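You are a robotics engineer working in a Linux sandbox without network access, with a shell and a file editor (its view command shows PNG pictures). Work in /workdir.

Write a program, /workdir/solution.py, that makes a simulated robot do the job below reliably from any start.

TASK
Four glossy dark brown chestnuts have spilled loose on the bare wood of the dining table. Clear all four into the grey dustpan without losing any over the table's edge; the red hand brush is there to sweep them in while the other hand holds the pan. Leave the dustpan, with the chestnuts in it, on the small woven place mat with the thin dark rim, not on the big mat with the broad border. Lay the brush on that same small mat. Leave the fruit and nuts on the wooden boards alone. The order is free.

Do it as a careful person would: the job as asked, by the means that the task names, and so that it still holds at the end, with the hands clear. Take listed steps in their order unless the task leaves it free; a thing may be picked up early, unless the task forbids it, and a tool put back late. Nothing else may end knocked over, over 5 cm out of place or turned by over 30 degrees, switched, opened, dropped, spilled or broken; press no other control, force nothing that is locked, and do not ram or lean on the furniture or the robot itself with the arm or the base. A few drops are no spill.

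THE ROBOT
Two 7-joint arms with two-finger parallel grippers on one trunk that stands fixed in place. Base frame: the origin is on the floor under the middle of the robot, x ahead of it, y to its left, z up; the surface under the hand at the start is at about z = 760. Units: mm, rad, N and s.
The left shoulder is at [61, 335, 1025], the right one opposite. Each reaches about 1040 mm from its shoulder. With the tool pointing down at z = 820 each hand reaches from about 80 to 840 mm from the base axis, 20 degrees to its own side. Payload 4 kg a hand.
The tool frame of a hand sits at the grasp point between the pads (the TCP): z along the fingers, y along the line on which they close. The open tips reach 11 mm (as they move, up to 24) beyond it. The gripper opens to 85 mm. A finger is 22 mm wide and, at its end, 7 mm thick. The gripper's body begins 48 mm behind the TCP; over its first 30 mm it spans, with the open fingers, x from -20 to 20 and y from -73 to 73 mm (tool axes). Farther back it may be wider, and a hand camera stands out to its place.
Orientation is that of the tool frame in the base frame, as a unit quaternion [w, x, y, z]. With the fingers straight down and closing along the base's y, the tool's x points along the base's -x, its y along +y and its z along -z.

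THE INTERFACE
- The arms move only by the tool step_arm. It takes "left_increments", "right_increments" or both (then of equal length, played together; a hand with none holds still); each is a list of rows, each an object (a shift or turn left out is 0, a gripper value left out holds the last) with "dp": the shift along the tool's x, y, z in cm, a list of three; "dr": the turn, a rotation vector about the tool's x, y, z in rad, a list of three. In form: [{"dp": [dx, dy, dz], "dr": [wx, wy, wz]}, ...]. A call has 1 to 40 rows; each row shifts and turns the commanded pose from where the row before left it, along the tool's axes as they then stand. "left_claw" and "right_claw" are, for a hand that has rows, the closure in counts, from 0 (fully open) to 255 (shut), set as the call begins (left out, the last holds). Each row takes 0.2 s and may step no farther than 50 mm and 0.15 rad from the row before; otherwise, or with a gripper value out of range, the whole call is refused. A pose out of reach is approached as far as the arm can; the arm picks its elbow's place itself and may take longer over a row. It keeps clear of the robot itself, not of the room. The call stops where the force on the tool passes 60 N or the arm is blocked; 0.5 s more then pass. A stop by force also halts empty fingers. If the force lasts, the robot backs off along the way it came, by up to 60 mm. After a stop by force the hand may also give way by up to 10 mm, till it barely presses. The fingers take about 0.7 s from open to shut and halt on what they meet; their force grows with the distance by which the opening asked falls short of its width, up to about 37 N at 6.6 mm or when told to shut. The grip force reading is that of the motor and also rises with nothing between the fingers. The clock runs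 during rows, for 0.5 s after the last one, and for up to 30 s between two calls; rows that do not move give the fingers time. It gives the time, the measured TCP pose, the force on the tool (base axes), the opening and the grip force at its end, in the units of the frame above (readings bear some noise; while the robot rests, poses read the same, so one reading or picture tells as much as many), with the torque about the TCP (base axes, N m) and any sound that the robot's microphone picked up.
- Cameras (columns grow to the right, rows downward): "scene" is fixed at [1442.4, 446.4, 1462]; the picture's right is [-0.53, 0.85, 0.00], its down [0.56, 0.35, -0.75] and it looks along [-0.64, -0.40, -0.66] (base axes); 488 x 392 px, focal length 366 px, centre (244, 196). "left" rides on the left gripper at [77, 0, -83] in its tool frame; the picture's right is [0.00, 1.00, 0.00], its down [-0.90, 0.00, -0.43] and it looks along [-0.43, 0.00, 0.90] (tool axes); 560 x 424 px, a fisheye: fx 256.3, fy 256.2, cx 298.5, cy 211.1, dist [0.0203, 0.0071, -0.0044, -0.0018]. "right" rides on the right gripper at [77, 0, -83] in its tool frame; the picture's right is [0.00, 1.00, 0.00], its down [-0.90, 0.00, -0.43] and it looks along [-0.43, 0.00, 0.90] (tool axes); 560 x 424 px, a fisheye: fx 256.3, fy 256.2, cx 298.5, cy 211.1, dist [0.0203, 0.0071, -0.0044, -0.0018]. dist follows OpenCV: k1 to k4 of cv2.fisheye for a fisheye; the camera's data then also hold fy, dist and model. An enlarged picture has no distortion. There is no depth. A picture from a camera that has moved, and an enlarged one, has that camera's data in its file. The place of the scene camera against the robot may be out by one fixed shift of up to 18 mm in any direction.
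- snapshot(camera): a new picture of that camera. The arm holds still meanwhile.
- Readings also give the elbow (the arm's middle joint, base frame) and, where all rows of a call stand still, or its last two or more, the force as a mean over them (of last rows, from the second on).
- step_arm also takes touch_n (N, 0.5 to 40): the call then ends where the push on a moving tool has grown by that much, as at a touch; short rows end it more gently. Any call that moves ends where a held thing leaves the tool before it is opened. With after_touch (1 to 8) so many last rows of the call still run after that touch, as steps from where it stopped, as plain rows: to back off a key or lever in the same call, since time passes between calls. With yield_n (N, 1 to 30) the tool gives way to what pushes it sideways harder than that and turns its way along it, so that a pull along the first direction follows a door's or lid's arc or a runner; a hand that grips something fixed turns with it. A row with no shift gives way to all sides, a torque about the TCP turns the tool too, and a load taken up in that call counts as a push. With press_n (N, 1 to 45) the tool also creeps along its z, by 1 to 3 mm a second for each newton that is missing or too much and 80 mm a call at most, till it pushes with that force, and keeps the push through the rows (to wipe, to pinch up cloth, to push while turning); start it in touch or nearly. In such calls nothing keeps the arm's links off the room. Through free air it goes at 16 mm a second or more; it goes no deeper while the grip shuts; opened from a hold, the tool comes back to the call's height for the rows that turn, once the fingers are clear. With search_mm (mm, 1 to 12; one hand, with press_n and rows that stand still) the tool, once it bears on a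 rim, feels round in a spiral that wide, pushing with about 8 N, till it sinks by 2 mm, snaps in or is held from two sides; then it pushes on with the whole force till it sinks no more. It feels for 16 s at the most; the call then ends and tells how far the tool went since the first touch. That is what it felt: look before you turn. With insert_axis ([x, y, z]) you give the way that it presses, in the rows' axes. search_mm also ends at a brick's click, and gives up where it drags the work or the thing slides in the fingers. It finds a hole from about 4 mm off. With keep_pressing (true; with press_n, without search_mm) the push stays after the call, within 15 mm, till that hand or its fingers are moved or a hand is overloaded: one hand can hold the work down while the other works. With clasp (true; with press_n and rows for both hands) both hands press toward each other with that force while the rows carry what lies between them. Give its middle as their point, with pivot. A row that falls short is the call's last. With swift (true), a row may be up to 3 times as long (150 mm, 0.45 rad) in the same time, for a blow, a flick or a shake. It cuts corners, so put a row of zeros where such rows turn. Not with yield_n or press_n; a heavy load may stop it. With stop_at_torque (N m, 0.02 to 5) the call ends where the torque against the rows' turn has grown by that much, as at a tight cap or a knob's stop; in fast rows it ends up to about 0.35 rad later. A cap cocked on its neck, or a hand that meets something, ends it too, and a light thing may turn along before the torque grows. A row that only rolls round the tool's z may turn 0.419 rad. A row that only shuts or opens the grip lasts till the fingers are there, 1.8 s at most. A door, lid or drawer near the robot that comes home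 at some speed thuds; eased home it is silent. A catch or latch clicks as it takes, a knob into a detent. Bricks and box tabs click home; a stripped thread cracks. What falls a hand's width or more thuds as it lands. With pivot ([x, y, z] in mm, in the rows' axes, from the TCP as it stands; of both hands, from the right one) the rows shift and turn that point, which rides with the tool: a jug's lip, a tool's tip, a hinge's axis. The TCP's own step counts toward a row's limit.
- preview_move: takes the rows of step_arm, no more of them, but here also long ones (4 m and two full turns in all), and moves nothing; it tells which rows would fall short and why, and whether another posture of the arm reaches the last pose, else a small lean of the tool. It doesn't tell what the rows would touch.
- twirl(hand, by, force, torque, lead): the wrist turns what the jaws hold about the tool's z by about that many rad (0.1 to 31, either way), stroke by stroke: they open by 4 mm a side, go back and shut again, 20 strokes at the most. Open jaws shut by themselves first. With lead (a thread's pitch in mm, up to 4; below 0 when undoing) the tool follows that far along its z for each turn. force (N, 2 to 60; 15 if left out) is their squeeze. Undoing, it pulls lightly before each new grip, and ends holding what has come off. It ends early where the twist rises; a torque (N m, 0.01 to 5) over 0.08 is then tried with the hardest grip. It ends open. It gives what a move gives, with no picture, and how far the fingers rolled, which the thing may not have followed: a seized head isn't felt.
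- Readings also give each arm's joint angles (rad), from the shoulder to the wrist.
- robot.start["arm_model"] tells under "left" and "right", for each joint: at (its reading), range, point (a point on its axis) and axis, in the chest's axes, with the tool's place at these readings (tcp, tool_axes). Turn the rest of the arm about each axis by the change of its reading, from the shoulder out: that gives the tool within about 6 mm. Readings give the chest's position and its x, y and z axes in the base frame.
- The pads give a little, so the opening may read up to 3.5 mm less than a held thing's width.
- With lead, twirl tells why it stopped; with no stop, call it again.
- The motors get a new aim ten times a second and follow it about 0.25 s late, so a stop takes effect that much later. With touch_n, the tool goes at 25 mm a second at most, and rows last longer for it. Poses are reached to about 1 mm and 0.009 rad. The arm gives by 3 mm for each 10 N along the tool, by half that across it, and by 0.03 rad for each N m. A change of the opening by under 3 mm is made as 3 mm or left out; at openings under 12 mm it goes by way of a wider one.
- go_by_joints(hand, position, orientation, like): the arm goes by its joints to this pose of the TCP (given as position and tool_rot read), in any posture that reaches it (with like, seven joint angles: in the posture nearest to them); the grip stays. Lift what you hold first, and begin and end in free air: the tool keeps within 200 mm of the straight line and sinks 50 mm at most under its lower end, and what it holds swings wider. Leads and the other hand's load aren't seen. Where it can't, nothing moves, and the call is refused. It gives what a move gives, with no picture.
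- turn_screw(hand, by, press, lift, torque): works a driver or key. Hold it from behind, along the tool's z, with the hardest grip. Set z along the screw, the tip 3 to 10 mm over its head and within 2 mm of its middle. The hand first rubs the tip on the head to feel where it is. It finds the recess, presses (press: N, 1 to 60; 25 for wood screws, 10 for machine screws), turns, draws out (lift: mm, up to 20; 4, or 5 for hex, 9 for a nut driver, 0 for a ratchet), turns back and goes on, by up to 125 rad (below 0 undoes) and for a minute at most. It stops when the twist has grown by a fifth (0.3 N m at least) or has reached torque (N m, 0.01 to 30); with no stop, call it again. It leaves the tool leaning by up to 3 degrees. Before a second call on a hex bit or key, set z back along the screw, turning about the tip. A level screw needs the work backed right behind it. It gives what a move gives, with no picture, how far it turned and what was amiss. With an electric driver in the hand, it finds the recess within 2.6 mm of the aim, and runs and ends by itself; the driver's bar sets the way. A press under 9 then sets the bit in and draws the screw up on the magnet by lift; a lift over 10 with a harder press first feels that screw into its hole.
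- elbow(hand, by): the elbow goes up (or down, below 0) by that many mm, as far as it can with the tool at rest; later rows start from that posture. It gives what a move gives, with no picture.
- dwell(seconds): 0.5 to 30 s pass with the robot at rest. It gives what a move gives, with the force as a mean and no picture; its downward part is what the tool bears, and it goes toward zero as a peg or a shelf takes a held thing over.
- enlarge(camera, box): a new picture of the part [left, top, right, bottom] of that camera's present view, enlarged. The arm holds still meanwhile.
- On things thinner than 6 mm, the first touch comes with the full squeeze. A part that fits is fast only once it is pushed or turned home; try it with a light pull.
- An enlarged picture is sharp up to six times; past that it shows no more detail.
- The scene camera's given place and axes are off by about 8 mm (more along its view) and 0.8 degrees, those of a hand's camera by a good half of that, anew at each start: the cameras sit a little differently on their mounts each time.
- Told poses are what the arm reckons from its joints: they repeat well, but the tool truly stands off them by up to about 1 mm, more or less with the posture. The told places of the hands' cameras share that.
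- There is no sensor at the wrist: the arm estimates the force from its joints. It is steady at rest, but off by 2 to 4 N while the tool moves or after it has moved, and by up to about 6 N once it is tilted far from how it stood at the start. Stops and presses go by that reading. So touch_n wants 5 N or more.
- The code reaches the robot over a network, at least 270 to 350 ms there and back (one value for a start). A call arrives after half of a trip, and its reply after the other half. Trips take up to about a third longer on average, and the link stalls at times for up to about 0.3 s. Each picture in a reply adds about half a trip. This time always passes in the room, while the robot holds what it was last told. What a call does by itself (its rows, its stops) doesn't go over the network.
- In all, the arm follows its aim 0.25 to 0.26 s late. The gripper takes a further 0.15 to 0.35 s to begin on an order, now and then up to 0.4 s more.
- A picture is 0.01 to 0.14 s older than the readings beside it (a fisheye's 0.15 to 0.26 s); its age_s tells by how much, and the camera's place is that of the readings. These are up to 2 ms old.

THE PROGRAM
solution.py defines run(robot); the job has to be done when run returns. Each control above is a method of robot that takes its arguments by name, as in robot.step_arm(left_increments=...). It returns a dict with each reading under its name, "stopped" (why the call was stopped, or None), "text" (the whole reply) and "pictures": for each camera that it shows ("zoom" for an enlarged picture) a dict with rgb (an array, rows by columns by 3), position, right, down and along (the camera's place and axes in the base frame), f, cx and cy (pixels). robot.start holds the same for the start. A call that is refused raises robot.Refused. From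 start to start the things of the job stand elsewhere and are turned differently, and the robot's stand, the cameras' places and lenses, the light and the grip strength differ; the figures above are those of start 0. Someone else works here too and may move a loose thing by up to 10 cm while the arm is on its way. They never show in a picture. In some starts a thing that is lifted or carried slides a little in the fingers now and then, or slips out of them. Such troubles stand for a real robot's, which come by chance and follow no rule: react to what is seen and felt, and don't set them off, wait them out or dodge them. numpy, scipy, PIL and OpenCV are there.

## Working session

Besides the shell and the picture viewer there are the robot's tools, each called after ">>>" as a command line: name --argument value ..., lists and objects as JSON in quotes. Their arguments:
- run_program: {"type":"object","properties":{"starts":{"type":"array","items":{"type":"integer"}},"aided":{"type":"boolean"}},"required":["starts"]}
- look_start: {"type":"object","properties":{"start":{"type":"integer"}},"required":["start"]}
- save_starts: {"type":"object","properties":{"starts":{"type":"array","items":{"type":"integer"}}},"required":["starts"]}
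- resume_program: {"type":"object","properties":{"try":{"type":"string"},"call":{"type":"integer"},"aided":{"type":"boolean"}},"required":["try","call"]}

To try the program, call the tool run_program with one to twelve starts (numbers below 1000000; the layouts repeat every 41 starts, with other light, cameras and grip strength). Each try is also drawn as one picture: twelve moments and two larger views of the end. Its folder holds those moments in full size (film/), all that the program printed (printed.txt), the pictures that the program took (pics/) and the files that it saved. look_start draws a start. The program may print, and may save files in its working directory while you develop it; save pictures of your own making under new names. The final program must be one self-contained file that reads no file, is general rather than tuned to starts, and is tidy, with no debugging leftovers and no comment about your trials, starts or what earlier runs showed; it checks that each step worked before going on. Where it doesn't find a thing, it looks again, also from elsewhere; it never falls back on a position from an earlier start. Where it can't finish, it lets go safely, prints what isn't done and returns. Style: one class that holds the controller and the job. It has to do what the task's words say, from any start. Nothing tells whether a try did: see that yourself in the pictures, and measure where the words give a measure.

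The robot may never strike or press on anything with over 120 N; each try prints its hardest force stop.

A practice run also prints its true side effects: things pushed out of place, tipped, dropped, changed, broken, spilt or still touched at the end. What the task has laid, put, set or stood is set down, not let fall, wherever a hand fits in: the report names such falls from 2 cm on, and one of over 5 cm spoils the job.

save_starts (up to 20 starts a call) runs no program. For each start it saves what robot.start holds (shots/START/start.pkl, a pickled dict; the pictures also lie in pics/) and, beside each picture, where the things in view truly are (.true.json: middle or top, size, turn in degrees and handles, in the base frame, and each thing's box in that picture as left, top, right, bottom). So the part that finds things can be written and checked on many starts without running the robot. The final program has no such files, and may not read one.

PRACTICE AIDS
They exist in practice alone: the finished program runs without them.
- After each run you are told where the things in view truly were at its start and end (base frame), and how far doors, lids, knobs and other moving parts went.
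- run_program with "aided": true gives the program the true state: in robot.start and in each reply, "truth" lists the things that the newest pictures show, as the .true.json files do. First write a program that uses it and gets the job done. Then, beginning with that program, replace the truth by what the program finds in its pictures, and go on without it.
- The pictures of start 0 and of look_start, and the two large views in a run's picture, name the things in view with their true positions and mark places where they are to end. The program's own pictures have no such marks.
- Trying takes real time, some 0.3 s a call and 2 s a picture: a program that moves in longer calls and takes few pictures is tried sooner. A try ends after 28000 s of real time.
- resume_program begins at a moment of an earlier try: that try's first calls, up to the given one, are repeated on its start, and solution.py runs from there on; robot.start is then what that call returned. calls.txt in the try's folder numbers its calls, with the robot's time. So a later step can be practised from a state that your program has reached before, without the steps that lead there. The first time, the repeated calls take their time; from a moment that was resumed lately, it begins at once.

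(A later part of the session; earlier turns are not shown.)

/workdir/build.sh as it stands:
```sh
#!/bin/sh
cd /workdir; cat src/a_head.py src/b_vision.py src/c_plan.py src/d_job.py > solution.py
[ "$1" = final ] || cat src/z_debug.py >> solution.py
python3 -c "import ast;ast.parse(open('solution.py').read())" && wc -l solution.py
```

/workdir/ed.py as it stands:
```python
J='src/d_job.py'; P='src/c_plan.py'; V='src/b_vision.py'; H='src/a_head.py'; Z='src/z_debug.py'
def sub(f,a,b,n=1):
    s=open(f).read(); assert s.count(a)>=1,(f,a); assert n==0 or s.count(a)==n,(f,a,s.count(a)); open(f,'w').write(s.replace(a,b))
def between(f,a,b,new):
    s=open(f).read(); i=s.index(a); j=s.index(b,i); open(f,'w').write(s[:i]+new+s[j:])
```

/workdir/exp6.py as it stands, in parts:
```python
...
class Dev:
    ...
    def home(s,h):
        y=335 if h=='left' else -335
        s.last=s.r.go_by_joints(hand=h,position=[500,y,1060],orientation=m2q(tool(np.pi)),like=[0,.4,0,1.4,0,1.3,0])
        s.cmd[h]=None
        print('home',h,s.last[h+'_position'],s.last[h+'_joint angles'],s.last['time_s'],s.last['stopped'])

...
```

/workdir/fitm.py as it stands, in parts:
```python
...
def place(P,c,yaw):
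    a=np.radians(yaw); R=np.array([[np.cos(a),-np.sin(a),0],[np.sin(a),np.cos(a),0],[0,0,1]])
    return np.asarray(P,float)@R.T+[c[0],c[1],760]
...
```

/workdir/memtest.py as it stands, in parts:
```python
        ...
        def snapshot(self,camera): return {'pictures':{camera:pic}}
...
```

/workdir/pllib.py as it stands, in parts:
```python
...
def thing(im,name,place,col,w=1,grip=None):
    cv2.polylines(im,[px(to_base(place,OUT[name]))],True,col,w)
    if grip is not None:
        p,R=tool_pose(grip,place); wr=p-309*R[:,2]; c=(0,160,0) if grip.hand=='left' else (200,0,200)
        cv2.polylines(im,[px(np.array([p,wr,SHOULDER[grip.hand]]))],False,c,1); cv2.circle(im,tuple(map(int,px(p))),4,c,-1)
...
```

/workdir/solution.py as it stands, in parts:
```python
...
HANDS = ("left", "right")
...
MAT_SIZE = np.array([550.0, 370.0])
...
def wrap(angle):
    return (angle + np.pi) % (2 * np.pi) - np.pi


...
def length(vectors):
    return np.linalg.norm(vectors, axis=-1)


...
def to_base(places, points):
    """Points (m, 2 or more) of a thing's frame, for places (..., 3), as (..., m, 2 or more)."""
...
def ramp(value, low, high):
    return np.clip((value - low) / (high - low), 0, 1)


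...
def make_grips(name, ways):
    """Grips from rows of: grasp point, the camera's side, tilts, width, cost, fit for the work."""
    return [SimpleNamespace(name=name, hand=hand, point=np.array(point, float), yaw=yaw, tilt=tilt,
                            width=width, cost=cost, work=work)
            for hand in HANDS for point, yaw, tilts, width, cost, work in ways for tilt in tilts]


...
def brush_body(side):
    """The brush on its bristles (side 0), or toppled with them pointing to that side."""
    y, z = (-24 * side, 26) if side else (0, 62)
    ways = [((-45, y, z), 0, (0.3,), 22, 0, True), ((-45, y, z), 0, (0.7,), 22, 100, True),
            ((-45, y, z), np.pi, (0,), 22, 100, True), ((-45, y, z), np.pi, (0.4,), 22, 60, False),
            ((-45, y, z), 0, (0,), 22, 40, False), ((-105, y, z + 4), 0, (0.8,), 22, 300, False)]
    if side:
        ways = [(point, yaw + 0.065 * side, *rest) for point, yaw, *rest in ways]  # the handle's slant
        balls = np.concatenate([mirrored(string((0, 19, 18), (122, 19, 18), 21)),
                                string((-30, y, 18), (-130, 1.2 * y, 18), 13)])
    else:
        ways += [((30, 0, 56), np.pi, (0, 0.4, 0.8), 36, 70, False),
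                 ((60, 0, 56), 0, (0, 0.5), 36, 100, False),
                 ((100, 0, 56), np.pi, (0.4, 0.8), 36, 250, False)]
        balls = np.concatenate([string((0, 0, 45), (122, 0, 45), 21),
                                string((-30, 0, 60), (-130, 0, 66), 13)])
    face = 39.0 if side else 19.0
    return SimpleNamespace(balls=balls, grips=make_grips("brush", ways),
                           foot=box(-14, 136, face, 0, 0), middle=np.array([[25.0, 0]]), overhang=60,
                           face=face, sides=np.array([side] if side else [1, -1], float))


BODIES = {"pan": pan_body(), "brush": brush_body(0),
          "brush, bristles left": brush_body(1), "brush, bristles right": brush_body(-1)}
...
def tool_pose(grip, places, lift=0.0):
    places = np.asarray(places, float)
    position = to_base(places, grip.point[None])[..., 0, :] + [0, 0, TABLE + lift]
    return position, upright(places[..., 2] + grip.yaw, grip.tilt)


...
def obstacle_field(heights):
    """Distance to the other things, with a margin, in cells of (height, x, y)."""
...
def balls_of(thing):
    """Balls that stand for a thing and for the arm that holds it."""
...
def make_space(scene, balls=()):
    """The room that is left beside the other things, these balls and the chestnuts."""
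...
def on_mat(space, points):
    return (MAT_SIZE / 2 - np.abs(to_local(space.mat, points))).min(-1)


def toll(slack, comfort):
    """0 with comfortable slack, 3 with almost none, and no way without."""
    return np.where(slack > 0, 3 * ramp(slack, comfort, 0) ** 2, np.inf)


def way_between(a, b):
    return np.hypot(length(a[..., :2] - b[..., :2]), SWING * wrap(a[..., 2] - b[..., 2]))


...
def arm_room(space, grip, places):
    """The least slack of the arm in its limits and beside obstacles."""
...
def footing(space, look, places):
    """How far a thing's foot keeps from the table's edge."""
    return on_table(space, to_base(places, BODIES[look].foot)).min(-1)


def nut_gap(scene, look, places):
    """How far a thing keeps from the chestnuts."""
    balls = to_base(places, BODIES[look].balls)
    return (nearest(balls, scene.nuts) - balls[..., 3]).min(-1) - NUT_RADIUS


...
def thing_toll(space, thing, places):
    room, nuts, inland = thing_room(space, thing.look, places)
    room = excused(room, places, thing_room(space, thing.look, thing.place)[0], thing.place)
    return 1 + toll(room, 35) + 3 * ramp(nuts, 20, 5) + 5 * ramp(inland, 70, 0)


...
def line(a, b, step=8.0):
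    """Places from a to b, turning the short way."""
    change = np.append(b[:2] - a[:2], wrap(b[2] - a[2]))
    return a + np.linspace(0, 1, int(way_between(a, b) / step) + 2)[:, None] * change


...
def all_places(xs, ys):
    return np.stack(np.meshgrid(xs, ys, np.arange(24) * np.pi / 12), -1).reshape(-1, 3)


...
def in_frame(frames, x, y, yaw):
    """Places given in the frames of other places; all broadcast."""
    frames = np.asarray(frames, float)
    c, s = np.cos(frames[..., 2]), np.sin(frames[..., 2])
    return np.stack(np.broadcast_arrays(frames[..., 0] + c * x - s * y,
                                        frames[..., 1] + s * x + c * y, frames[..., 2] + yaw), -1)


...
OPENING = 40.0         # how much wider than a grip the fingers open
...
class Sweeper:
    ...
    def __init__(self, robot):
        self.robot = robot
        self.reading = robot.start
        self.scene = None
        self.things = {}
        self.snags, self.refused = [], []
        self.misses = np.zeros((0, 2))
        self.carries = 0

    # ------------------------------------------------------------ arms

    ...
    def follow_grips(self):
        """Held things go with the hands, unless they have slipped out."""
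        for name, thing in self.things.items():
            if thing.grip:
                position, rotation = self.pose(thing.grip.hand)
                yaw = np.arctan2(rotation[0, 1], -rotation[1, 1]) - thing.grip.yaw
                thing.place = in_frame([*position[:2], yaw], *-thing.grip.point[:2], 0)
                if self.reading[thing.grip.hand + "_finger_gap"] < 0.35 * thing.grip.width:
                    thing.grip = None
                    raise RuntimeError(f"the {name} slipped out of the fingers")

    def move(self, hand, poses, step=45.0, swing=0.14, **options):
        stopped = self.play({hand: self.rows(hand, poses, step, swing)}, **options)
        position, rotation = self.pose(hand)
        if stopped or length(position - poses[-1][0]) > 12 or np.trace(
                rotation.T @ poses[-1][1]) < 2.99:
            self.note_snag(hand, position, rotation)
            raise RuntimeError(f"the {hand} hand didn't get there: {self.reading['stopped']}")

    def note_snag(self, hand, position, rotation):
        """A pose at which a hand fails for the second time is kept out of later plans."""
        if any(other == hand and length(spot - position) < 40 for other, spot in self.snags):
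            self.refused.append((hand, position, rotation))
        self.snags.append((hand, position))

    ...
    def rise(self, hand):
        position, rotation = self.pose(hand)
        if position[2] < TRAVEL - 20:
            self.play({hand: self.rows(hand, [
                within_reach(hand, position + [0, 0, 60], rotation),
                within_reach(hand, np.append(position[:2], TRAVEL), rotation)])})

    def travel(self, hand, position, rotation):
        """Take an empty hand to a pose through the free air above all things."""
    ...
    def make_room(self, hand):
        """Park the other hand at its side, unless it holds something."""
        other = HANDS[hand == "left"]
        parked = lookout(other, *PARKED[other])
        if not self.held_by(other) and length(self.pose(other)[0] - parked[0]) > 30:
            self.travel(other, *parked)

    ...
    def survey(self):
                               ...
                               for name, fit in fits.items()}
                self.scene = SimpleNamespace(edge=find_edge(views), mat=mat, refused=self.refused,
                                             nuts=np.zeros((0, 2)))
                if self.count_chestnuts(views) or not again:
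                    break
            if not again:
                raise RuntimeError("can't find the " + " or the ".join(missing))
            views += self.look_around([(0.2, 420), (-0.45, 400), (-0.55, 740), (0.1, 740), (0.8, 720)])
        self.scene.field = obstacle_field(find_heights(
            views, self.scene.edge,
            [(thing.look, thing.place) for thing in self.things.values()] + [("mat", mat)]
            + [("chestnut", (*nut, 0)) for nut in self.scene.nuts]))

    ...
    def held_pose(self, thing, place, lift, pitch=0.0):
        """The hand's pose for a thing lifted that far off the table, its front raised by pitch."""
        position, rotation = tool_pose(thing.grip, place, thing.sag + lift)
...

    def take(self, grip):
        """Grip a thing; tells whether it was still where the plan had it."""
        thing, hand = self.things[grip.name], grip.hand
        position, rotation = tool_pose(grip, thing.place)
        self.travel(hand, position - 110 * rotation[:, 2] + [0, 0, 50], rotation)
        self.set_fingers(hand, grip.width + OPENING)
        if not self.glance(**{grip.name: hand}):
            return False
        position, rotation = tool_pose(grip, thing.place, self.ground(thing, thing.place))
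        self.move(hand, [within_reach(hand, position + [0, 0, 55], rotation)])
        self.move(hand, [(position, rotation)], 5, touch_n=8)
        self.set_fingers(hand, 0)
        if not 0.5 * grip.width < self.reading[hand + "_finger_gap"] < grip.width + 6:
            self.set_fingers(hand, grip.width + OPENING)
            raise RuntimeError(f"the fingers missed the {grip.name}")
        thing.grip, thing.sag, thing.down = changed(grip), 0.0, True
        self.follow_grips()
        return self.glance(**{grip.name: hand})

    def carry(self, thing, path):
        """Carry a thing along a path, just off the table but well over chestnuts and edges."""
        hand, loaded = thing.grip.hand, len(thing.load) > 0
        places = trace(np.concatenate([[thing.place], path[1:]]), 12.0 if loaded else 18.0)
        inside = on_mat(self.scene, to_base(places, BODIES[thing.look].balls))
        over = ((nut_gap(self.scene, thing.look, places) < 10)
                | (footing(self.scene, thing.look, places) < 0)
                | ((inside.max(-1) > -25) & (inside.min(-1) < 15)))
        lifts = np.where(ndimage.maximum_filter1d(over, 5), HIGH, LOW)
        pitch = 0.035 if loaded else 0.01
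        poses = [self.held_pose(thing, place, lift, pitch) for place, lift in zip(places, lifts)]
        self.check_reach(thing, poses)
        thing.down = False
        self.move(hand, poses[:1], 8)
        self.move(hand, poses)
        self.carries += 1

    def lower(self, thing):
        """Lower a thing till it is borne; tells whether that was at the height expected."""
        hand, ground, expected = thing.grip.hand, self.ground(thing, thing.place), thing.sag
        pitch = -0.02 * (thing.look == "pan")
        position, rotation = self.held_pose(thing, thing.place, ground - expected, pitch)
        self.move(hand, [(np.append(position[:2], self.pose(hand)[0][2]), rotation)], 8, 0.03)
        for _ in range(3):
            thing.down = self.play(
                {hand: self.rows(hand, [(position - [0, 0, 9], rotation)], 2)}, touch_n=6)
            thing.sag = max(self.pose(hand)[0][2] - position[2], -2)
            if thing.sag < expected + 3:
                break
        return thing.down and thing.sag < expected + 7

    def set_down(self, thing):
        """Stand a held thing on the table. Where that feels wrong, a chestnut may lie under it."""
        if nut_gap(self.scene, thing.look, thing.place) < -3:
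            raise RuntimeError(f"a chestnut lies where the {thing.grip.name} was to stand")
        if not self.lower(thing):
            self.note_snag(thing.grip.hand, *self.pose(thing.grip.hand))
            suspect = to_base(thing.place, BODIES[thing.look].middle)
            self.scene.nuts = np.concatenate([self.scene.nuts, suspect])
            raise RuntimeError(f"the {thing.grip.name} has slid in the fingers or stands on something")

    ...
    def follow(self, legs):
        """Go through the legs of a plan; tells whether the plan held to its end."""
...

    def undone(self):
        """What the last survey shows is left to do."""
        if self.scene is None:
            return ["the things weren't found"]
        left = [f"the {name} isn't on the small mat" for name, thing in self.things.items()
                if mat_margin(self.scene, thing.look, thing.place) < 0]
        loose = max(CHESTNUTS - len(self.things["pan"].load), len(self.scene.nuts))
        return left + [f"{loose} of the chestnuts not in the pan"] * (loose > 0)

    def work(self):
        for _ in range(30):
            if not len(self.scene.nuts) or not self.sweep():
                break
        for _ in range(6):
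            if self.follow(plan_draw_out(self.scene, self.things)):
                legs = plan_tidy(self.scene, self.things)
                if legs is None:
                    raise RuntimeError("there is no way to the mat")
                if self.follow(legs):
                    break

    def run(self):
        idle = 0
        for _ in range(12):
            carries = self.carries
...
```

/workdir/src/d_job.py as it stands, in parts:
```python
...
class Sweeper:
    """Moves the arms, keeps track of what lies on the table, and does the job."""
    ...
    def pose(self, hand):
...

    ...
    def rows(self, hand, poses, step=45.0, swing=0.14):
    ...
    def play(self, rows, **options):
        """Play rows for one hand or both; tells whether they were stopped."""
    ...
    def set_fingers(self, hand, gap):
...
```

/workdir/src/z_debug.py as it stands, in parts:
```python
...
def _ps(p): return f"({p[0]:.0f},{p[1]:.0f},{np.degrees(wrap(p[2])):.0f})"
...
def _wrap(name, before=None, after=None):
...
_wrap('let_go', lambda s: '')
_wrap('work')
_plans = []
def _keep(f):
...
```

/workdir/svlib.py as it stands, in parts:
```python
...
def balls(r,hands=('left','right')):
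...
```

View /workdir/tmp/m1.png

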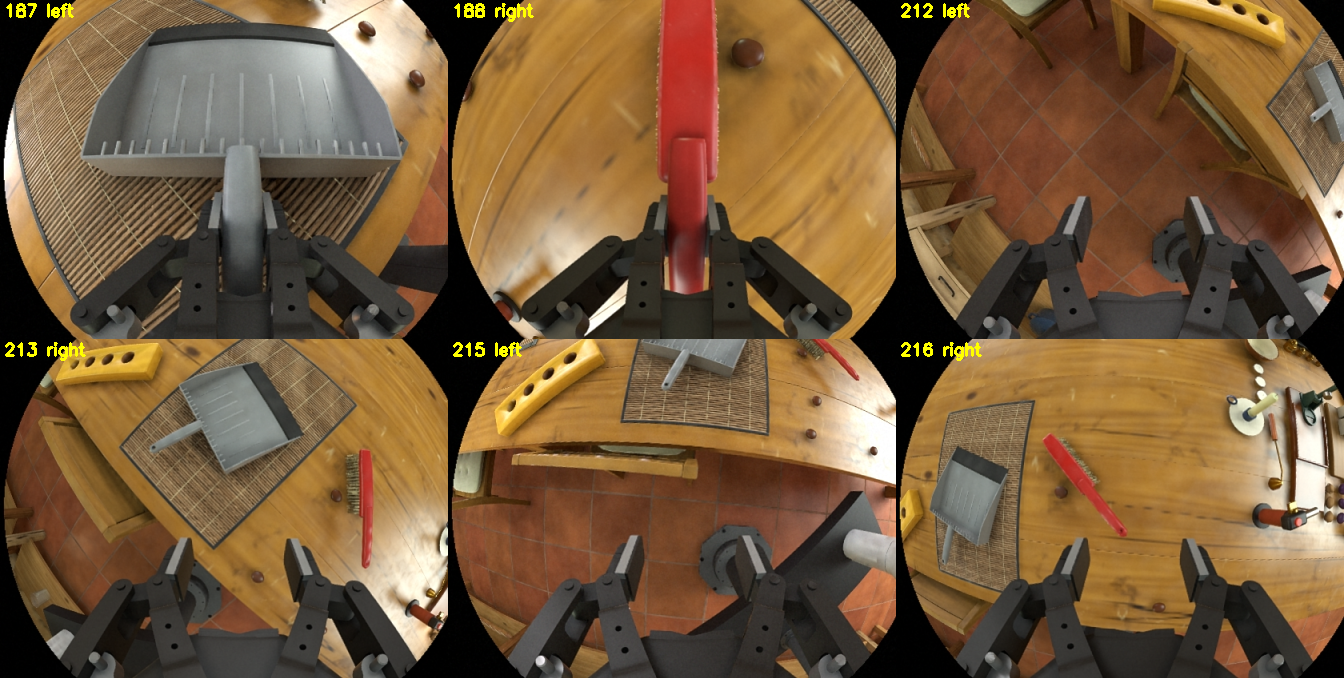

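```bash
cd /workdir; grep -H -B2 -A5 "WRONG sag 34.1" runs/019*/log.txt | cut -c1-200; sed -n 36,56p runs/019_start1044/log.txt | cut -c1-200; grep -E "^(19[0-9]|20[0-6]) " runs/019_start1044/moves.txt | cut -c1-150; cat tmp/probe.py
```

```text
runs/019_start2031/log.txt-[820 c362] glance ok  (438,398) load (77,-12) (46,-43) (75,-56) Epan(-4,0,-0.3 z792 t0) Enuts 7
runs/019_start2031/log.txt-[827 c365] carry pan (650,150,105) j[ 0.1  1.3 -0.7  0.6 -0.1  1.2  1.6]
runs/019_start2031/log.txt:[834 c369] lower WRONG sag 34.1
runs/019_start2031/log.txt-[834 c369] EXC in follow RuntimeError('the pan has slid in the fingers or stands on something') | pan(651,150,105) brush(455,528,-118) nuts (438,398) (639,193) load (77,-12)
runs/019_start2031/log.txt-[834 c369] let_go 
runs/019_start2031/log.txt-[840 c372] carry pan (725,275,75) j[ 0.3  1.2 -0.5  0.9 -0.2  0.6  1.1]
runs/019_start2031/log.txt-[844 c374] lower ok sag 33.9
runs/019_start2031/log.txt-[878 c395] look_at [200. 680.]
[349 c140] let_go 
[382 c160] look_at [ 250. -670.]
[391 c163] look_at [    0. -1090.]
[396 c166] survey pan(678,-79,-101) brush(546,-510,-166) nuts (445,-315) (518,-328) (360,-678) (275,-495) load  mat(882,-266,136) edge(359,-307,-41)
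[396 c166] follow p.Pb
[396 c166] take pan:r(20, -121)-0(678,-79,-101)
[415 c170] glance ok  (445,-315) (518,-328) (360,-678) (275,-495) load  Epan(-4,-2,-1.0 z795 t0) Enuts 8 2 13 17
[424 c174] glance ok  (445,-315) (518,-328) (360,-678) (275,-495) load  Epan(-6,-1,-0.8 z795 t0) Enuts 8 2 13 17
[430 c177] carry pan (750,-125,-90) j[ 0.3  0.9 -0.1  1.2  0.1  1.   1.2]
[437 c179] lower ok sag 0.4
[446 c182] take pan:l(-85, 0)+0.75(751,-126,-90)
[456 c186] glance CHANGED  (518,-328) (445,-315) (632,-42) (360,-678) load  Epan(-3,1,-0.0 z795 t0) Enuts 2 8 309 13
[456 c186] follow b.Bp.p
[470 c188] take brush:r(-45, 0)+0.3(546,-510,-166)
[482 c192] glance ok  (435,-322) (512,-330) (358,-685) (632,-42) load  Ebrush(3,2,-0.4 z799 t0) Enuts 5 4 10 309
[491 c196] glance ok  (435,-322) (512,-330) (358,-685) (632,-42) load  Ebrush(4,-1,-0.4 z799 t1) Enuts 5 4 10 309
[499 c199] carry brush (575,-450,-90)(575,-375,-90)(575,-300,-45) j[ 0.1  0.6 -0.3  1.9  0.8  0.7 -1.7]
[505 c202] lower ok sag 2.3
[515 c205] take brush:l(-45, 0)+0.3(576,-297,-45)
[524 c209] EXC in glance RuntimeError("the brush isn't where it was") | pan(753,-129,-90) brush(576,-297,-45) nuts (435,-322) (512,-330) (358,-685) (632,-42) load 
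[524 c209] let_go 
190 479.8 r2.5 right 3  [611.2, -489.0, 977.9] F [0.0, -1.6, 2.2] [0.13, -0.09, 0.07] 42.8 
191 482.2 r3.2 right 5  [611.1, -489.1, 977.8] F [0.0, -1.4, 1.9] [0.11, -0.08, 0.07] 62.0 
193 484.5 r3.3 right 4  [582.3, -507.0, 877.0] F [-0.1, -1.5, 0.8] [0.1, -0.02, -0.02] 62.0 
194 487.9 r5.0 right 13 8 [581.2, -507.0, 821.9] F [-0.6, 0.1, 0.1] [-0.09, -0.12, 0.18] 62.0 
195 490.6 r5.9 right 5  [581.4, -507.1, 822.3] F [0.3, 0.5, 0.5] [-0.08, 0.04, 0.11] 22.0 
198 493.2 r3.1 right 3  [581.7, -507.0, 832.9] F [0.8, -1.5, -2.7] [0.29, -0.1, -0.13] 22.0 
199 499.3 r15.4 right 26  [543.1, -267.3, 834.0] F [-0.1, -2.7, 1.3] [0.06, -0.33, -0.15] 22.0 
200 500.6 r3.1 right 2  [543.2, -267.5, 834.3] F [0.2, -2.6, 1.5] [0.09, -0.26, -0.1] 22.0 
201 502.6 r4.7 right 12 6 [542.6, -264.1, 828.1] F [-0.9, 0.0, 0.0] [0.16, 0.01, 0.01] 22.0 stopped in row 6 (right hand): the force on the to
202 504.6 r4.9 right 9 6 [544.1, -265.7, 824.3] F [1.5, -0.9, 2.2] [0.21, 0.03, 0.06] 22.0 stopped in row 6 (right hand): the force on the to
203 507.3 r4.8 right 5  [543.4, -265.5, 824.1] F [0.6, -0.7, 0.9] [0.14, -0.07, -0.06] 61.6 
204 509.6 r4.0 right 7  [543.7, -265.3, 1020.6] F [0.5, 0.0, -0.7] [0.07, -0.02, -0.26] 61.6 


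def run(robot):
    s = Sweeper(robot)
    def show(tag):
        o = robot.snapshot(camera="right")
        print(tag, s.reading["time_s"], s.reading["right_position"], s.reading["right_ft_force"], s.reading["right_wrist_torque"], s.reading["right_finger_gap"], [(np.round(t["centre"]).tolist(), t["yaw"], t.get("tilt")) for t in o["truth"] if "centre" in t and t["name"] == "hand brush"])
    show("held"); robot.snapshot(camera="scene")
    s.play({"right": []}, right_claw=69); show("opening")
    s.play({"right": []}); show("open")
```

```bash
cd /workdir; cat > tmp/probe.py <<'EOF'


def run(robot):
    s = Sweeper(robot)
    def show(tag):
        o = robot.snapshot(camera="right")
        print(tag, s.reading["time_s"], s.reading["right_position"], s.reading["right_ft_force"], s.reading["right_wrist_torque"], s.reading["right_finger_gap"], [(np.round(t["centre"]).tolist(), t["yaw"], t.get("tilt")) for t in o["truth"] if "centre" in t and t["name"] == "hand brush"])
    def up(d, **k):
        p, R = s.pose("right"); s.play({"right": s.rows("right", [(p + [0, 0, d], R)], 2 if k else 8)}, **k)
    show("held")
    up(10); show("up10"); up(20); show("up30")
    up(-40, touch_n=6); show("touch")
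    up(3); show("relief")
    s.set_fingers("right", 28); show("28")
    s.set_fingers("right", 62); show("62")
    up(60); show("end")
EOF
cat src/a_head.py src/b_vision.py src/c_plan.py src/d_job.py tmp/probe.py > solution.py
```

```text
(no output)
```

>>> resume_program --try "019_start1044" --call 202 --aided true

```text
start 1044: the program ran to its end; ended at 524 s after 15 calls; force stops 0; side effects: none; picture: runs/022_start1044/film.png
truly, at the start (base frame, mm): chestnut middle [439.0, -320.0, 769.0], turned -126.0 degrees; dustpan top [760.0, -765.0, 765.0], turned 120.0 degrees; chestnut middle [516.0, -329.0, 770.0], turned 37.0 degrees; chestnut middle [263.0, -507.0, 769.0], turned -143.0 degrees; chestnut middle [348.0, -683.0, 769.0], turned -22.0 degrees; dustpan middle [779.0, -798.0, 792.0], turned 120.0 degrees; bamboo place mat middle [877.0, -268.0, 762.0], turned 45.0 degrees; hand brush middle [541.0, -516.0, 799.0], turned -165.0 degrees; torch gas valve middle [336.0, -874.0, 887.0], turned to 0.0 degrees (shut 0.0, open 90.0); cook's torch middle [302.0, -883.0, 832.0], turned -25.0 degrees
truly, at the end (base frame, mm): chestnut middle [439.0, -320.0, 769.0], turned -126.0 degrees; dustpan top [752.0, -170.0, 768.0], turned -90.0 degrees; chestnut middle [516.0, -329.0, 770.0], turned 37.0 degrees; chestnut middle [263.0, -507.0, 769.0], turned -143.0 degrees; chestnut middle [348.0, -683.0, 769.0], turned -22.0 degrees; dustpan middle [752.0, -132.0, 795.0], turned -90.0 degrees; bamboo place mat middle [877.0, -268.0, 762.0], turned 45.0 degrees; hand brush middle [622.0, -342.0, 799.0], turned -46.0 degrees
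truly, parts that move: torch gas valve turns from 0 (shut) to 90 (open) degrees: 0 at the start, 0 to 0 on the way, 0 at the end
held 504.6 [544.2, -265.6, 824.5] [1.5, -0.9, 2.2] [0.21, 0.03, 0.06] 22.0 [([625.0, -344.0, 798.0], -45.0, 5)]
up10 506.6 [542.5, -265.3, 833.9] [-1.2, -1.0, -1.6] [0.32, -0.03, -0.14] 22.0 [([621.0, -344.0, 799.0], -45.0, 1)]
up30 508.8 [542.5, -264.9, 854.1] [-1.7, -2.6, -2.8] [0.52, -0.21, -0.08] 22.0 [([620.0, -343.0, 810.0], -45.0, 5)]
touch 512.8 [542.9, -265.0, 834.8] [-0.4, -1.9, 1.3] [0.37, -0.04, 0.12] 22.0 [([622.0, -344.0, 799.0], -45.0, 0)]
relief 514.6 [542.3, -265.2, 836.8] [0.1, -1.7, -1.1] [0.5, 0.12, -0.02] 22.0 [([621.0, -343.0, 800.0], -45.0, 1)]
28 517.4 [542.4, -264.8, 837.6] [-0.2, -2.3, -0.5] [0.29, -0.16, 0.08] 28.4 [([622.0, -342.0, 799.0], -46.0, 0)]
62 520.4 [542.5, -264.8, 837.7] [-0.3, -2.1, -0.5] [0.27, -0.16, 0.07] 62.4 [([622.0, -342.0, 799.0], -46.0, 0)]
end 523.6 [542.2, -265.6, 898.8] [-1.6, -0.8, -1.4] [0.16, -0.26, -0.04] 62.4 [([622.0, -342.0, 799.0], -46.0, 0)]
```

```bash
cd /workdir; python3 - <<'EOF'
import glob,re
for f in sorted(glob.glob('runs/01[459]*/moves.txt')):
    prev=None
    for l in open(f):
        p=l.split(); z=float(re.search(r', ([\d.]+)\] F',l)[1])
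        if p[5]=='6' and prev and int(p[0])==prev[0]+1: print(f[5:18],p[0],prev[1],z,end=' | ')
        prev=(int(p[0]),z) if p[5]=='6' else None
EOF
echo; sed -n 1,30p runs/019_start1036/log.txt | cut -c1-220; grep -E "^(3[6-9]|4[0-9]) " runs/019_start1036/moves.txt | cut -c1-150
```

```text
014_start0/mo 64 802.8 802.7 | 014_start0/mo 81 808.5 808.5 | 014_start12/m 62 810.4 808.6 | 014_start12/m 100 813.8 813.9 | 014_start12/m 142 810.4 804.5 | 014_start17/m 267 821.2 821.2 | 014_start22/m 116 810.4 810.1 | 014_start22/m 130 821.9 821.6 | 014_start22/m 254 825.7 826.1 | 015_start1028 136 821.6 821.7 | 015_start1029 34 828.5 823.6 | 015_start1029 50 802.8 802.8 | 015_start1029 113 828.9 827.7 | 015_start1032 159 811.2 808.5 | 015_start1032 175 822.8 822.8 | 015_start1036 187 830.0 830.0 | 015_start1046 54 835.7 835.8 | 015_start1046 80 836.6 836.1 | 015_start1057 96 809.9 807.3 | 015_start1057 107 822.8 822.8 | 015_start1057 128 821.4 821.6 | 015_start1057 149 822.5 822.5 | 015_start1057 170 821.6 821.7 | 015_start1057 191 822.9 822.9 | 015_start1057 212 821.4 821.4 | 015_start1057 233 821.6 821.6 | 015_start1057 254 822.8 823.2 | 015_start1059 70 810.1 810.1 | 015_start1059 139 822.0 822.0 | 019_start1036 81 802.9 802.9 | 019_start1036 82 802.9 802.8 | 019_start1036 146 826.2 826.2 | 019_start1036 147 826.2 826.4 | 019_start1036 169 811.8 811.6 | 019_start1036 170 811.6 811.3 | 019_start1044 202 828.1 824.3 | 019_start1046 131 831.6 831.8 | 019_start1046 132 831.8 831.7 | 019_start1049 58 809.7 809.6 | 019_start1049 59 809.6 809.5 | 019_start1049 123 844.0 848.5 | 019_start1049 124 848.5 851.2 | 019_start1049 199 837.5 837.5 | 019_start1049 200 837.5 837.5 | 019_start1049 248 839.5 839.5 | 019_start1049 249 839.5 839.5 | 019_start1049 386 832.3 823.5 | 019_start1049 387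 823.5 823.5 | 019_start1049 501 817.8 812.3 | 019_start1049 502 812.3 809.9 | 019_start1057 94 812.6 810.0 | 019_start2031 217 817.6 810.1 | 019_start2031 218 810.1 808.7 | 019_start2031 321 816.4 816.5 | 019_start2031 322 816.5 816.5 | 019_start2031 368 837.9 838.0 | 019_start2031 369 838.0 838.1 | 019_start2035 103 814.9 805.3 | 019_start2035 244 810.1 810.1 | 019_start2035 245 810.1 810.2 | 
[37 c19] survey pan(993,-208,-180) brush(967,-5,173) nuts (602,-318) (788,-285) (738,-542) (725,-178) load  mat(864,226,0) edge(540,4,0)
[37 c19] follow b.p.Pb
[61 c20] take brush:r(100, 0)-0.8(967,-5,173)
[68 c24] glance ok  (790,-285) (602,-318) (738,-542) (725,-178) load  Ebrush(-5,-4,0.4 z799 t0) Enuts 7 4 9 5
[77 c28] glance ok  (790,-285) (602,-318) (738,-542) (725,-178) load  Ebrush(-5,-1,0.9 z799 t1) Enuts 7 4 9 5
[90 c31] carry brush (725,-50,-135)(650,-150,-90)(675,-350,-90) j[-0.7  1.6 -1.6  0.6  0.8  1.7  1.7]
[94 c33] lower ok sag 1.2
[98 c35] take pan:r(20, 121)-0.75(993,-208,-180)
[108 c39] glance ok  (790,-285) (602,-318) (738,-542) (725,-178) load  Epan(-6,-4,0.0 z792 t0) Enuts 7 4 9 5
[116 c43] glance ok  (790,-285) (602,-318) (738,-542) (725,-178) load  Epan(-6,1,0.3 z792 t0) Enuts 7 4 9 5
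   c46 STOP stopped in row 17 (right hand): the held thing left the tool; the commanded pose is now the measured one
[122 c46] EXC in carry RuntimeError('the pan slipped out of the fingers') | pan(884,4,-172) brush(677,-351,-90) nuts (790,-285) (602,-318) (738,-542) (725,-178) load 
[122 c46] let_go 
[155 c66] survey pan(942,-20,177) brush(682,-356,-90) nuts (788,-285) (602,-315) (735,-540) (725,-178) load  mat(852,286,177) edge(540,4,0)
[155 c66] follow P.Pb
[170 c67] take pan:l(20, -121)-0.75(942,-20,177)
[178 c71] glance ok  (788,-285) (602,-315) (735,-540) (725,-178) load  Epan(3,-4,0.7 z792 t0) Enuts 5 5 7 5
[187 c75] glance ok  (788,-285) (602,-315) (735,-540) (725,-178) load  Epan(3,0,-0.3 z792 t0) Enuts 5 5 7 5
[195 c78] carry pan (700,75,-90) j[ 0.9  1.4  0.9  0.6 -0.2  1.8 -2.1]
[204 c82] lower ok sag 5.8
[208 c84] take pan:l(-85, 0)+0.75(700,74,-90)
[223 c88] glance ok  (725,-178) (602,-315) (788,-285) (735,-540) load  Epan(-3,-0,0.1 z795 t1) Enuts 5 5 5 7
[231 c92] glance ok  (725,-178) (602,-315) (788,-285) (735,-540) load  Epan(-3,-0,0.5 z795 t1) Enuts 5 5 5 7
[236 c95] carry pan (702,35,-75) j[-0.3  1.  -0.6  1.4 -0.4  0.6  1.6]
[242 c97] lower ok sag -2.0
[242 c97] take brush:r(-45, 0)+0.3(682,-356,-90)
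[252 c101] glance ok  (602,-325) (788,-292) (735,-550) (725,-178) load  Ebrush(7,3,0.3 z799 t0) Enuts 7 7 8 5
[260 c105] glance ok  (602,-325) (788,-292) (735,-550) (725,-178) load  Ebrush(7,0,0.3 z799 t0) Enuts 7 7 8 5
[267 c108] carry brush (775,-350,-30)(775,-350,0)(743,-352,15) j[-0.4  0.8 -0.5  1.4  0.4  0.7  0.1]
[273 c110] lower ok sag 0.5
37 105.4 r3.9 right 4  [897.0, -328.0, 923.2] F [0.5, 0.5, 1.9] [-0.02, 0.44, -0.07] 75.6 
38 107.8 r4.3 right 5  [897.1, -328.0, 923.7] F [0.6, 0.8, 1.8] [-0.06, 0.41, -0.09] 43.7 
40 110.1 r3.6 right 4  [974.4, -326.9, 848.7] F [-1.7, 1.0, 0.1] [-0.07, 0.16, -0.07] 43.7 
41 113.3 r6.2 right 12 8 [973.1, -326.5, 794.3] F [0.5, 2.0, 1.4] [-0.27, 0.34, -0.23] 43.7 
42 115.8 r6.2 right 5  [973.3, -326.6, 794.9] F [0.6, 1.2, 1.9] [-0.21, 0.33, -0.19] 2.7 
45 118.3 r4.9 right 3  [973.5, -327.1, 804.9] F [0.3, 0.7, -2.1] [-0.54, 0.23, -0.32] 3.0 
46 122.5 r12.5 right 35  [880.8, -118.6, 826.7] F [0.7, 1.7, -0.4] [-0.22, 0.3, -0.28] 0.0 stopped in row 17 (right hand): the held thing lef
47 125.3 r7.5 right 6  [881.2, -118.6, 1019.6] F [0.2, 2.1, 1.4] [-0.13, 0.31, -0.38] 0.0 
```

```bash
cd /workdir; python3 - <<'EOF'
s=open('tmp/probe.py').read(); s=s[:s.index('    show("held")')]+'''    up(15); up(-20, touch_n=6); show("touch")
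    s.set_fingers("right", 62); show("62")
    up(60); show("end")
'''
open('tmp/probe.py','w').write(s)
EOF
cat src/a_head.py src/b_vision.py src/c_plan.py src/d_job.py tmp/probe.py > solution.py
```

```text
(no output)
```

>>> resume_program --try "019_start1044" --call 202 --aided true

```text
start 1044: the program ran to its end; ended at 515 s after 7 calls; force stops 0; side effects: none; picture: runs/023_start1044/film.png
truly, at the start (base frame, mm): chestnut middle [439.0, -320.0, 769.0], turned -126.0 degrees; dustpan top [760.0, -765.0, 765.0], turned 120.0 degrees; chestnut middle [516.0, -329.0, 770.0], turned 37.0 degrees; chestnut middle [263.0, -507.0, 769.0], turned -143.0 degrees; chestnut middle [348.0, -683.0, 769.0], turned -22.0 degrees; dustpan middle [779.0, -798.0, 792.0], turned 120.0 degrees; bamboo place mat middle [877.0, -268.0, 762.0], turned 45.0 degrees; hand brush middle [541.0, -516.0, 799.0], turned -165.0 degrees; torch gas valve middle [336.0, -874.0, 887.0], turned to 0.0 degrees (shut 0.0, open 90.0); cook's torch middle [302.0, -883.0, 832.0], turned -25.0 degrees
truly, at the end (base frame, mm): chestnut middle [439.0, -320.0, 769.0], turned -126.0 degrees; dustpan top [752.0, -170.0, 768.0], turned -90.0 degrees; chestnut middle [516.0, -329.0, 770.0], turned 37.0 degrees; chestnut middle [263.0, -507.0, 769.0], turned -143.0 degrees; chestnut middle [348.0, -683.0, 769.0], turned -22.0 degrees; dustpan middle [752.0, -132.0, 795.0], turned -90.0 degrees; bamboo place mat middle [877.0, -268.0, 762.0], turned 45.0 degrees; hand brush middle [623.0, -344.0, 799.0], turned -45.0 degrees
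truly, parts that move: torch gas valve turns from 0 (shut) to 90 (open) degrees: 0 at the start, 0 to 0 on the way, 0 at the end
touch 508.1 [543.9, -265.7, 834.5] [-0.9, -2.2, 2.4] [0.32, -0.12, 0.0] 22.0 [([623.0, -344.0, 799.0], -45.0, 0)]
62 511.1 [543.8, -265.7, 834.6] [-0.2, -1.0, 2.0] [0.17, -0.01, -0.13] 61.6 [([623.0, -344.0, 799.0], -45.0, 0)]
end 514.3 [543.3, -265.4, 895.2] [-0.9, -1.5, -0.7] [0.4, -0.21, 0.01] 61.6 [([623.0, -344.0, 799.0], -45.0, 0)]
```

```bash
cd /workdir; grep -l "Refused" runs/01[3-9]*/log.txt; grep -h "Refused" runs/01[3-9]*/log.txt | cut -c1-220 | head; tail -4 runs/019_start1036/log.txt | cut -c1-220; grep -n "def find_edge" -A22 src/b_vision.py; grep -n "beside" src/b_vision.py
```

```text
runs/019_start2031/log.txt
[302 c130] EXC in take Refused('it found no way there; nothing moved') | pan(550,601,-60) brush(733,264,45) nuts (715,318) (438,398) (548,325) (770,148) load 
[446 c179] lower ok sag 4.7
[451 c181] let_go 
[479 c200] survey pan(929,243,-3) brush(671,245,56) nuts  load (72,33) (72,-20) (44,-4) (61,-43) mat(852,292,177) edge(540,4,0)
[479 c200] END real 1347s pictures 58 mem 383 go_by_joints 226 snapshot 111 step_arm 912 preview_move 45
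269:def find_edge(views):
270-    """The table's near edge, as a place on it whose x points onto the table.
271-
272-    The floor shows beyond it, in places; on its other side there is none.
273-    """
274-    floor = wood = 0
275-    for view in views:
276-        weight = np.float32(view.weight) * (view.weight > 0.25) * (view.depth > 0.3)
277-        floor += weight * (view.hue > 0.56)
278-        wood += weight * (view.hue > 0.3) * (view.hue < 0.5)
279-    seen = (floor > 0) & (length(GRID) < 1100)
280-    points, votes = GRID[seen], (floor / (floor + wood + 0.05))[seen]
281-    step = np.repeat([-4, 0, 1], [24, 1, 24])
282-
283-    def best_line(yaw):
284-        bands = np.clip(np.rint(points @ heading(yaw) / CELL), 0, 500).astype(int)
285-        response = np.convolve(np.bincount(bands, votes, 501), step, "same")[80:400]
286-        return response.max(), (80 + response.argmax()) * CELL
287-
288-    yaw = max(np.arange(-1.4, 1.41, 0.03), key=lambda a: best_line(a)[0])
289-    yaw = max(yaw + np.arange(-0.04, 0.041, 0.004), key=lambda a: best_line(a)[0])
290-    return np.array([*(best_line(yaw)[1] * heading(yaw)), yaw])
291-
359:    beside = np.where(free[:6].all(0), 0.0, 110.0)
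360:    heights = np.float32(np.where(inside[::4, ::4] > 0, standing, beside))
```

```bash
cd /workdir; cat > tmp/x.py <<'EOF'
from ed import *
sub(P,'''    ways = [((-45, y, z), 0, (0.3,), 22, 0, True), ((-45, y, z), 0, (0.7,), 22, 100, True),
            ((-45, y, z), np.pi, (0,), 22, 100, True), ((-45, y, z), np.pi, (0.4,), 22, 60, False),
            ((-45, y, z), 0, (0,), 22, 40, False), ((-105, y, z + 4), 0, (0.8,), 22, 300, False)]''',
'''    ways = [((-49, y, z), 0, (0.3,), 22, 0, True), ((-54, y, z), 0, (0.7,), 22, 100, True),
            ((-46, y, z), np.pi, (0,), 22, 100, True), ((-46, y, z), np.pi, (0.4,), 22, 60, False),
            ((-46, y, z), 0, (0,), 22, 40, False), ((-105, y, z + 4), 0, (0.8,), 22, 300, False)]''')
sub(P,'''def nut_gap(scene''','''def astride(space, look, places):
    """Whether a thing is over the mat's edge, or nearly."""
    inside = on_mat(space, to_base(places, BODIES[look].balls[:, :2]))
    return (inside.max(-1) > -25) & (inside.min(-1) < 15)


def nut_gap(scene''')
sub(P,'''    return 1 + toll(room, 35) + 3 * ramp(nuts, 20, 5) + 5 * ramp(inland, 70, 0)''',
'''    return (1 + toll(room, 35) + 3 * ramp(nuts, 20, 5) + 5 * ramp(inland, 70, 0)
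            + 0.7 * astride(space, thing.look, places))''')
open(P,'a').write('''

def plan_drag(scene, things, home):
    """How to press on a free spot of the mat, and the path that drags the mat home by it."""
    shift, spin = home[:2] - scene.mat[:2], wrap(2 * (home[2] - scene.mat[2])) / 2
    starts = in_frame(scene.mat, *all_places(np.arange(-250, 251, 20), np.arange(-160, 161, 20)).T)
    x, y = (starts[:, :2] - scene.mat[:2]).T
    turns = (x * shift[1] - y * shift[0]) / (MAT_SIZE @ MAT_SIZE / 12)
    ends = starts + np.column_stack([shift[0] - turns * y, shift[1] + turns * x, turns])
    beside = make_space(scene, np.concatenate([balls_of(thing) for thing in things.values()]))
    grips, space = make_grips("mat", [((0, 0, 30), 0, (0, 0.3), 0, 0, False)]), make_space(scene)
    costs = np.array([toll(np.minimum(arm_room(beside, grip, starts), arm_room(space, grip, ends)), 25)
                      + 10 * np.abs(turns - spin) for grip in grips])
    number, best = np.unravel_index(costs.argmin(), costs.shape)
    return (grips[number], line(starts[best], ends[best])) if np.isfinite(costs.min()) else None
''')
sub(J,'''        inside = on_mat(self.scene, to_base(places, BODIES[thing.look].balls))
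        over = ((nut_gap(self.scene, thing.look, places) < 10)
                | (footing(self.scene, thing.look, places) < 0)
                | ((inside.max(-1) > -25) & (inside.min(-1) < 15)))
''','''        over = ((nut_gap(self.scene, thing.look, places) < 10)
                | (footing(self.scene, thing.look, places) < 0)
                | astride(self.scene, thing.look, places))
''')
between(J,'    def lower(self, thing):','    def set_down(','''    def lower(self, thing):
        """Lower a thing till it is borne; tells whether that was at the height expected.

        The hand is on its way down before it feels, or the joints' friction would pass for a
        touch. After an early touch it feels again from higher up, as bristles that drag are bent.
        """
        hand, ground, expected = thing.grip.hand, self.ground(thing, thing.place), thing.sag
        pitch = -0.02 * (thing.look == "pan")
        position, rotation = self.held_pose(thing, thing.place, ground - expected, pitch)
        for lift in (0, 22):
            top = np.append(position[:2], self.pose(hand)[0][2] + lift)
            self.move(hand, [(top, rotation), (top - [0, 0, 3], rotation)], 8, 0.03)
            thing.down = self.play(
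                {hand: self.rows(hand, [(position - [0, 0, 9], rotation)], 2)}, touch_n=6)
            thing.sag = max(self.pose(hand)[0][2] - position[2], -2)
            if thing.sag < expected + 4:
                break
        return thing.down and thing.sag < expected + 7

''')
sub(J,'''            self.note_snag(thing.grip.hand, *self.pose(thing.grip.hand))
            suspect''','''            self.note_snag(thing.grip.hand, *self.pose(thing.grip.hand))
            self.slipped = True
            suspect''')
sub(J,'''                    thing.grip = None
                    raise RuntimeError(f"the {name} slipped''','''                    thing.grip, self.slipped = None, True
                    raise RuntimeError(f"the {name} slipped''')
sub(J,'''        self.carries = 0
''','''        self.carries = 0
        self.mat_home, self.slipped = None, False
''')
sub(J,'''        self.scene.field = obstacle_field(''','''        if not self.slipped:
            self.mat_home = mat
        self.scene.field = obstacle_field(''')
sub(J,'''            if thing.grip:
                if fit.quality < 0.6 or (name == "pan" and way_between(fit.place, thing.place) > 25):
                    raise''','''            if thing.grip:
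                shifted = name == "pan" and way_between(fit.place, thing.place) > 25
                if thing.grip.work and (shifted or fit.quality < 0.6):
                    raise''')
sub(J,'''        self.travel(hand, position - 110 * rotation[:, 2] + [0, 0, 50], rotation)
        self.set_fingers(hand, grip.width + OPENING)
''','''        try:
            self.travel(hand, position - 110 * rotation[:, 2] + [0, 0, 50], rotation)
        except self.robot.Refused:
            self.note_snag(hand, position, rotation)
            raise
        self.set_fingers(hand, grip.width + OPENING)
''')
sub(J,'''            self.set_fingers(hand, grip.width + OPENING)
            raise RuntimeError(f"the fingers missed''','''            self.set_fingers(hand, grip.width + OPENING)
            self.note_snag(hand, position, rotation)
            raise RuntimeError(f"the fingers missed''')
sub(J,'''    def undone(self):''','''    def mat_shifted(self):
        """Whether a thing that slipped has pushed the mat out of its place."""
        return length(self.scene.mat[:2] - self.mat_home[:2]) > 35

    def drag_mat(self):
        """Put the mat back, with all that lies on it, by the tips of the shut fingers."""
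        plan = plan_drag(self.scene, self.things, self.mat_home)
        if plan is None:
            raise RuntimeError("there is no free spot to drag the mat by")
        grip, path = plan
        hand, (position, rotation) = grip.hand, tool_pose(grip, path[0])
        self.make_room(hand)
        self.travel(hand, position + [0, 0, 150], rotation)
        self.set_fingers(hand, 0)
        self.move(hand, [(position + [0, 0, 70], rotation)])
        self.move(hand, [(position + [0, 0, 8], rotation)], 5, touch_n=8)
        if self.play({hand: self.rows(hand, [(position - [0, 0, 15], rotation)], 2)}, touch_n=6):
            lift = self.pose(hand)[0][2] - position[2]
            poses = [tool_pose(grip, place, lift) for place in path[[0] * 6 + list(range(len(path)))]]
            self.play({hand: self.rows(hand, poses)}, press_n=20)
        self.rise(hand)
        self.set_fingers(hand, OPENING)

    def undone(self):''')
sub(J,'''        return left + [f"{loose} of the chestnuts not in the pan"] * (loose > 0)''','''        return (left + [f"{loose} of the chestnuts not in the pan"] * (loose > 0)
                + ["the mat is out of its place"] * int(self.mat_shifted()))''')
sub(J,'''                if self.follow(legs):
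                    break

    def run''','''                if self.follow(legs):
                    break
        if self.mat_shifted() and not any(map(self.held_by, HANDS)):
            self.drag_mat()

    def run''')
sub(Z,"_wrap('work')","_wrap('work')\n_wrap('drag_mat', lambda s: _ps(s.scene.mat) + _ps(s.mat_home), lambda s, r: 'done')")
EOF
python3 - < tmp/x.py && ./build.sh && cat >> solution.py <<'EOF'
_init = Sweeper.__init__
def _i(s, r): _init(s, r); s.slipped = True; s.mat_home = np.array([864., 226, 0])
Sweeper.__init__ = _i
EOF
```

```text
1757 solution.py
```

>>> resume_program --try "019_start1036" --call 181 --aided true

```text
start 1036: the program ran to its end; ended at 729 s after 123 calls; force stops 0; side effects: none; picture: runs/024_start1036/film.png
truly, at the start (base frame, mm): chestnut middle [721.0, -180.0, 769.0], turned 45.0 degrees; dustpan top [950.0, -210.0, 765.0], turned 180.0 degrees; chestnut middle [783.0, -287.0, 770.0], turned -99.0 degrees; chestnut middle [599.0, -319.0, 769.0], turned 122.0 degrees; chestnut middle [729.0, -544.0, 769.0], turned 61.0 degrees; dustpan middle [988.0, -210.0, 792.0], turned 180.0 degrees; bamboo place mat middle [860.0, 230.0, 762.0], turned 90.0 degrees; hand brush middle [965.0, -8.0, 799.0], turned 173.0 degrees
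truly, at the end (base frame, mm): chestnut middle [999.0, 158.0, 777.0], turned 170.0 degrees; dustpan top [976.0, 202.0, 768.0], turned -2.0 degrees; chestnut middle [981.0, 193.0, 777.0], turned -76.0 degrees; chestnut middle [1013.0, 189.0, 777.0], turned -119.0 degrees; chestnut middle [1010.0, 228.0, 777.0], turned 142.0 degrees; dustpan middle [938.0, 203.0, 795.0], turned -2.0 degrees; bamboo place mat middle [859.0, 250.0, 762.0], turned 88.0 degrees; hand brush middle [692.0, 245.0, 802.0], turned 72.0 degrees; tealight block middle [712.0, 685.0, 785.0], turned -57.0 degrees
truly, parts that move: torch spark button slides from 0 (shut) to 4 (open) mm: -0 at the start, -0 to -0 on the way, -0 at the end; torch gas valve turns from 0 (shut) to 90 (open) degrees: 0 at the start, 0 to 0 on the way, 0 at the end
Done: the pan with the chestnuts and the brush are on the small mat.
```

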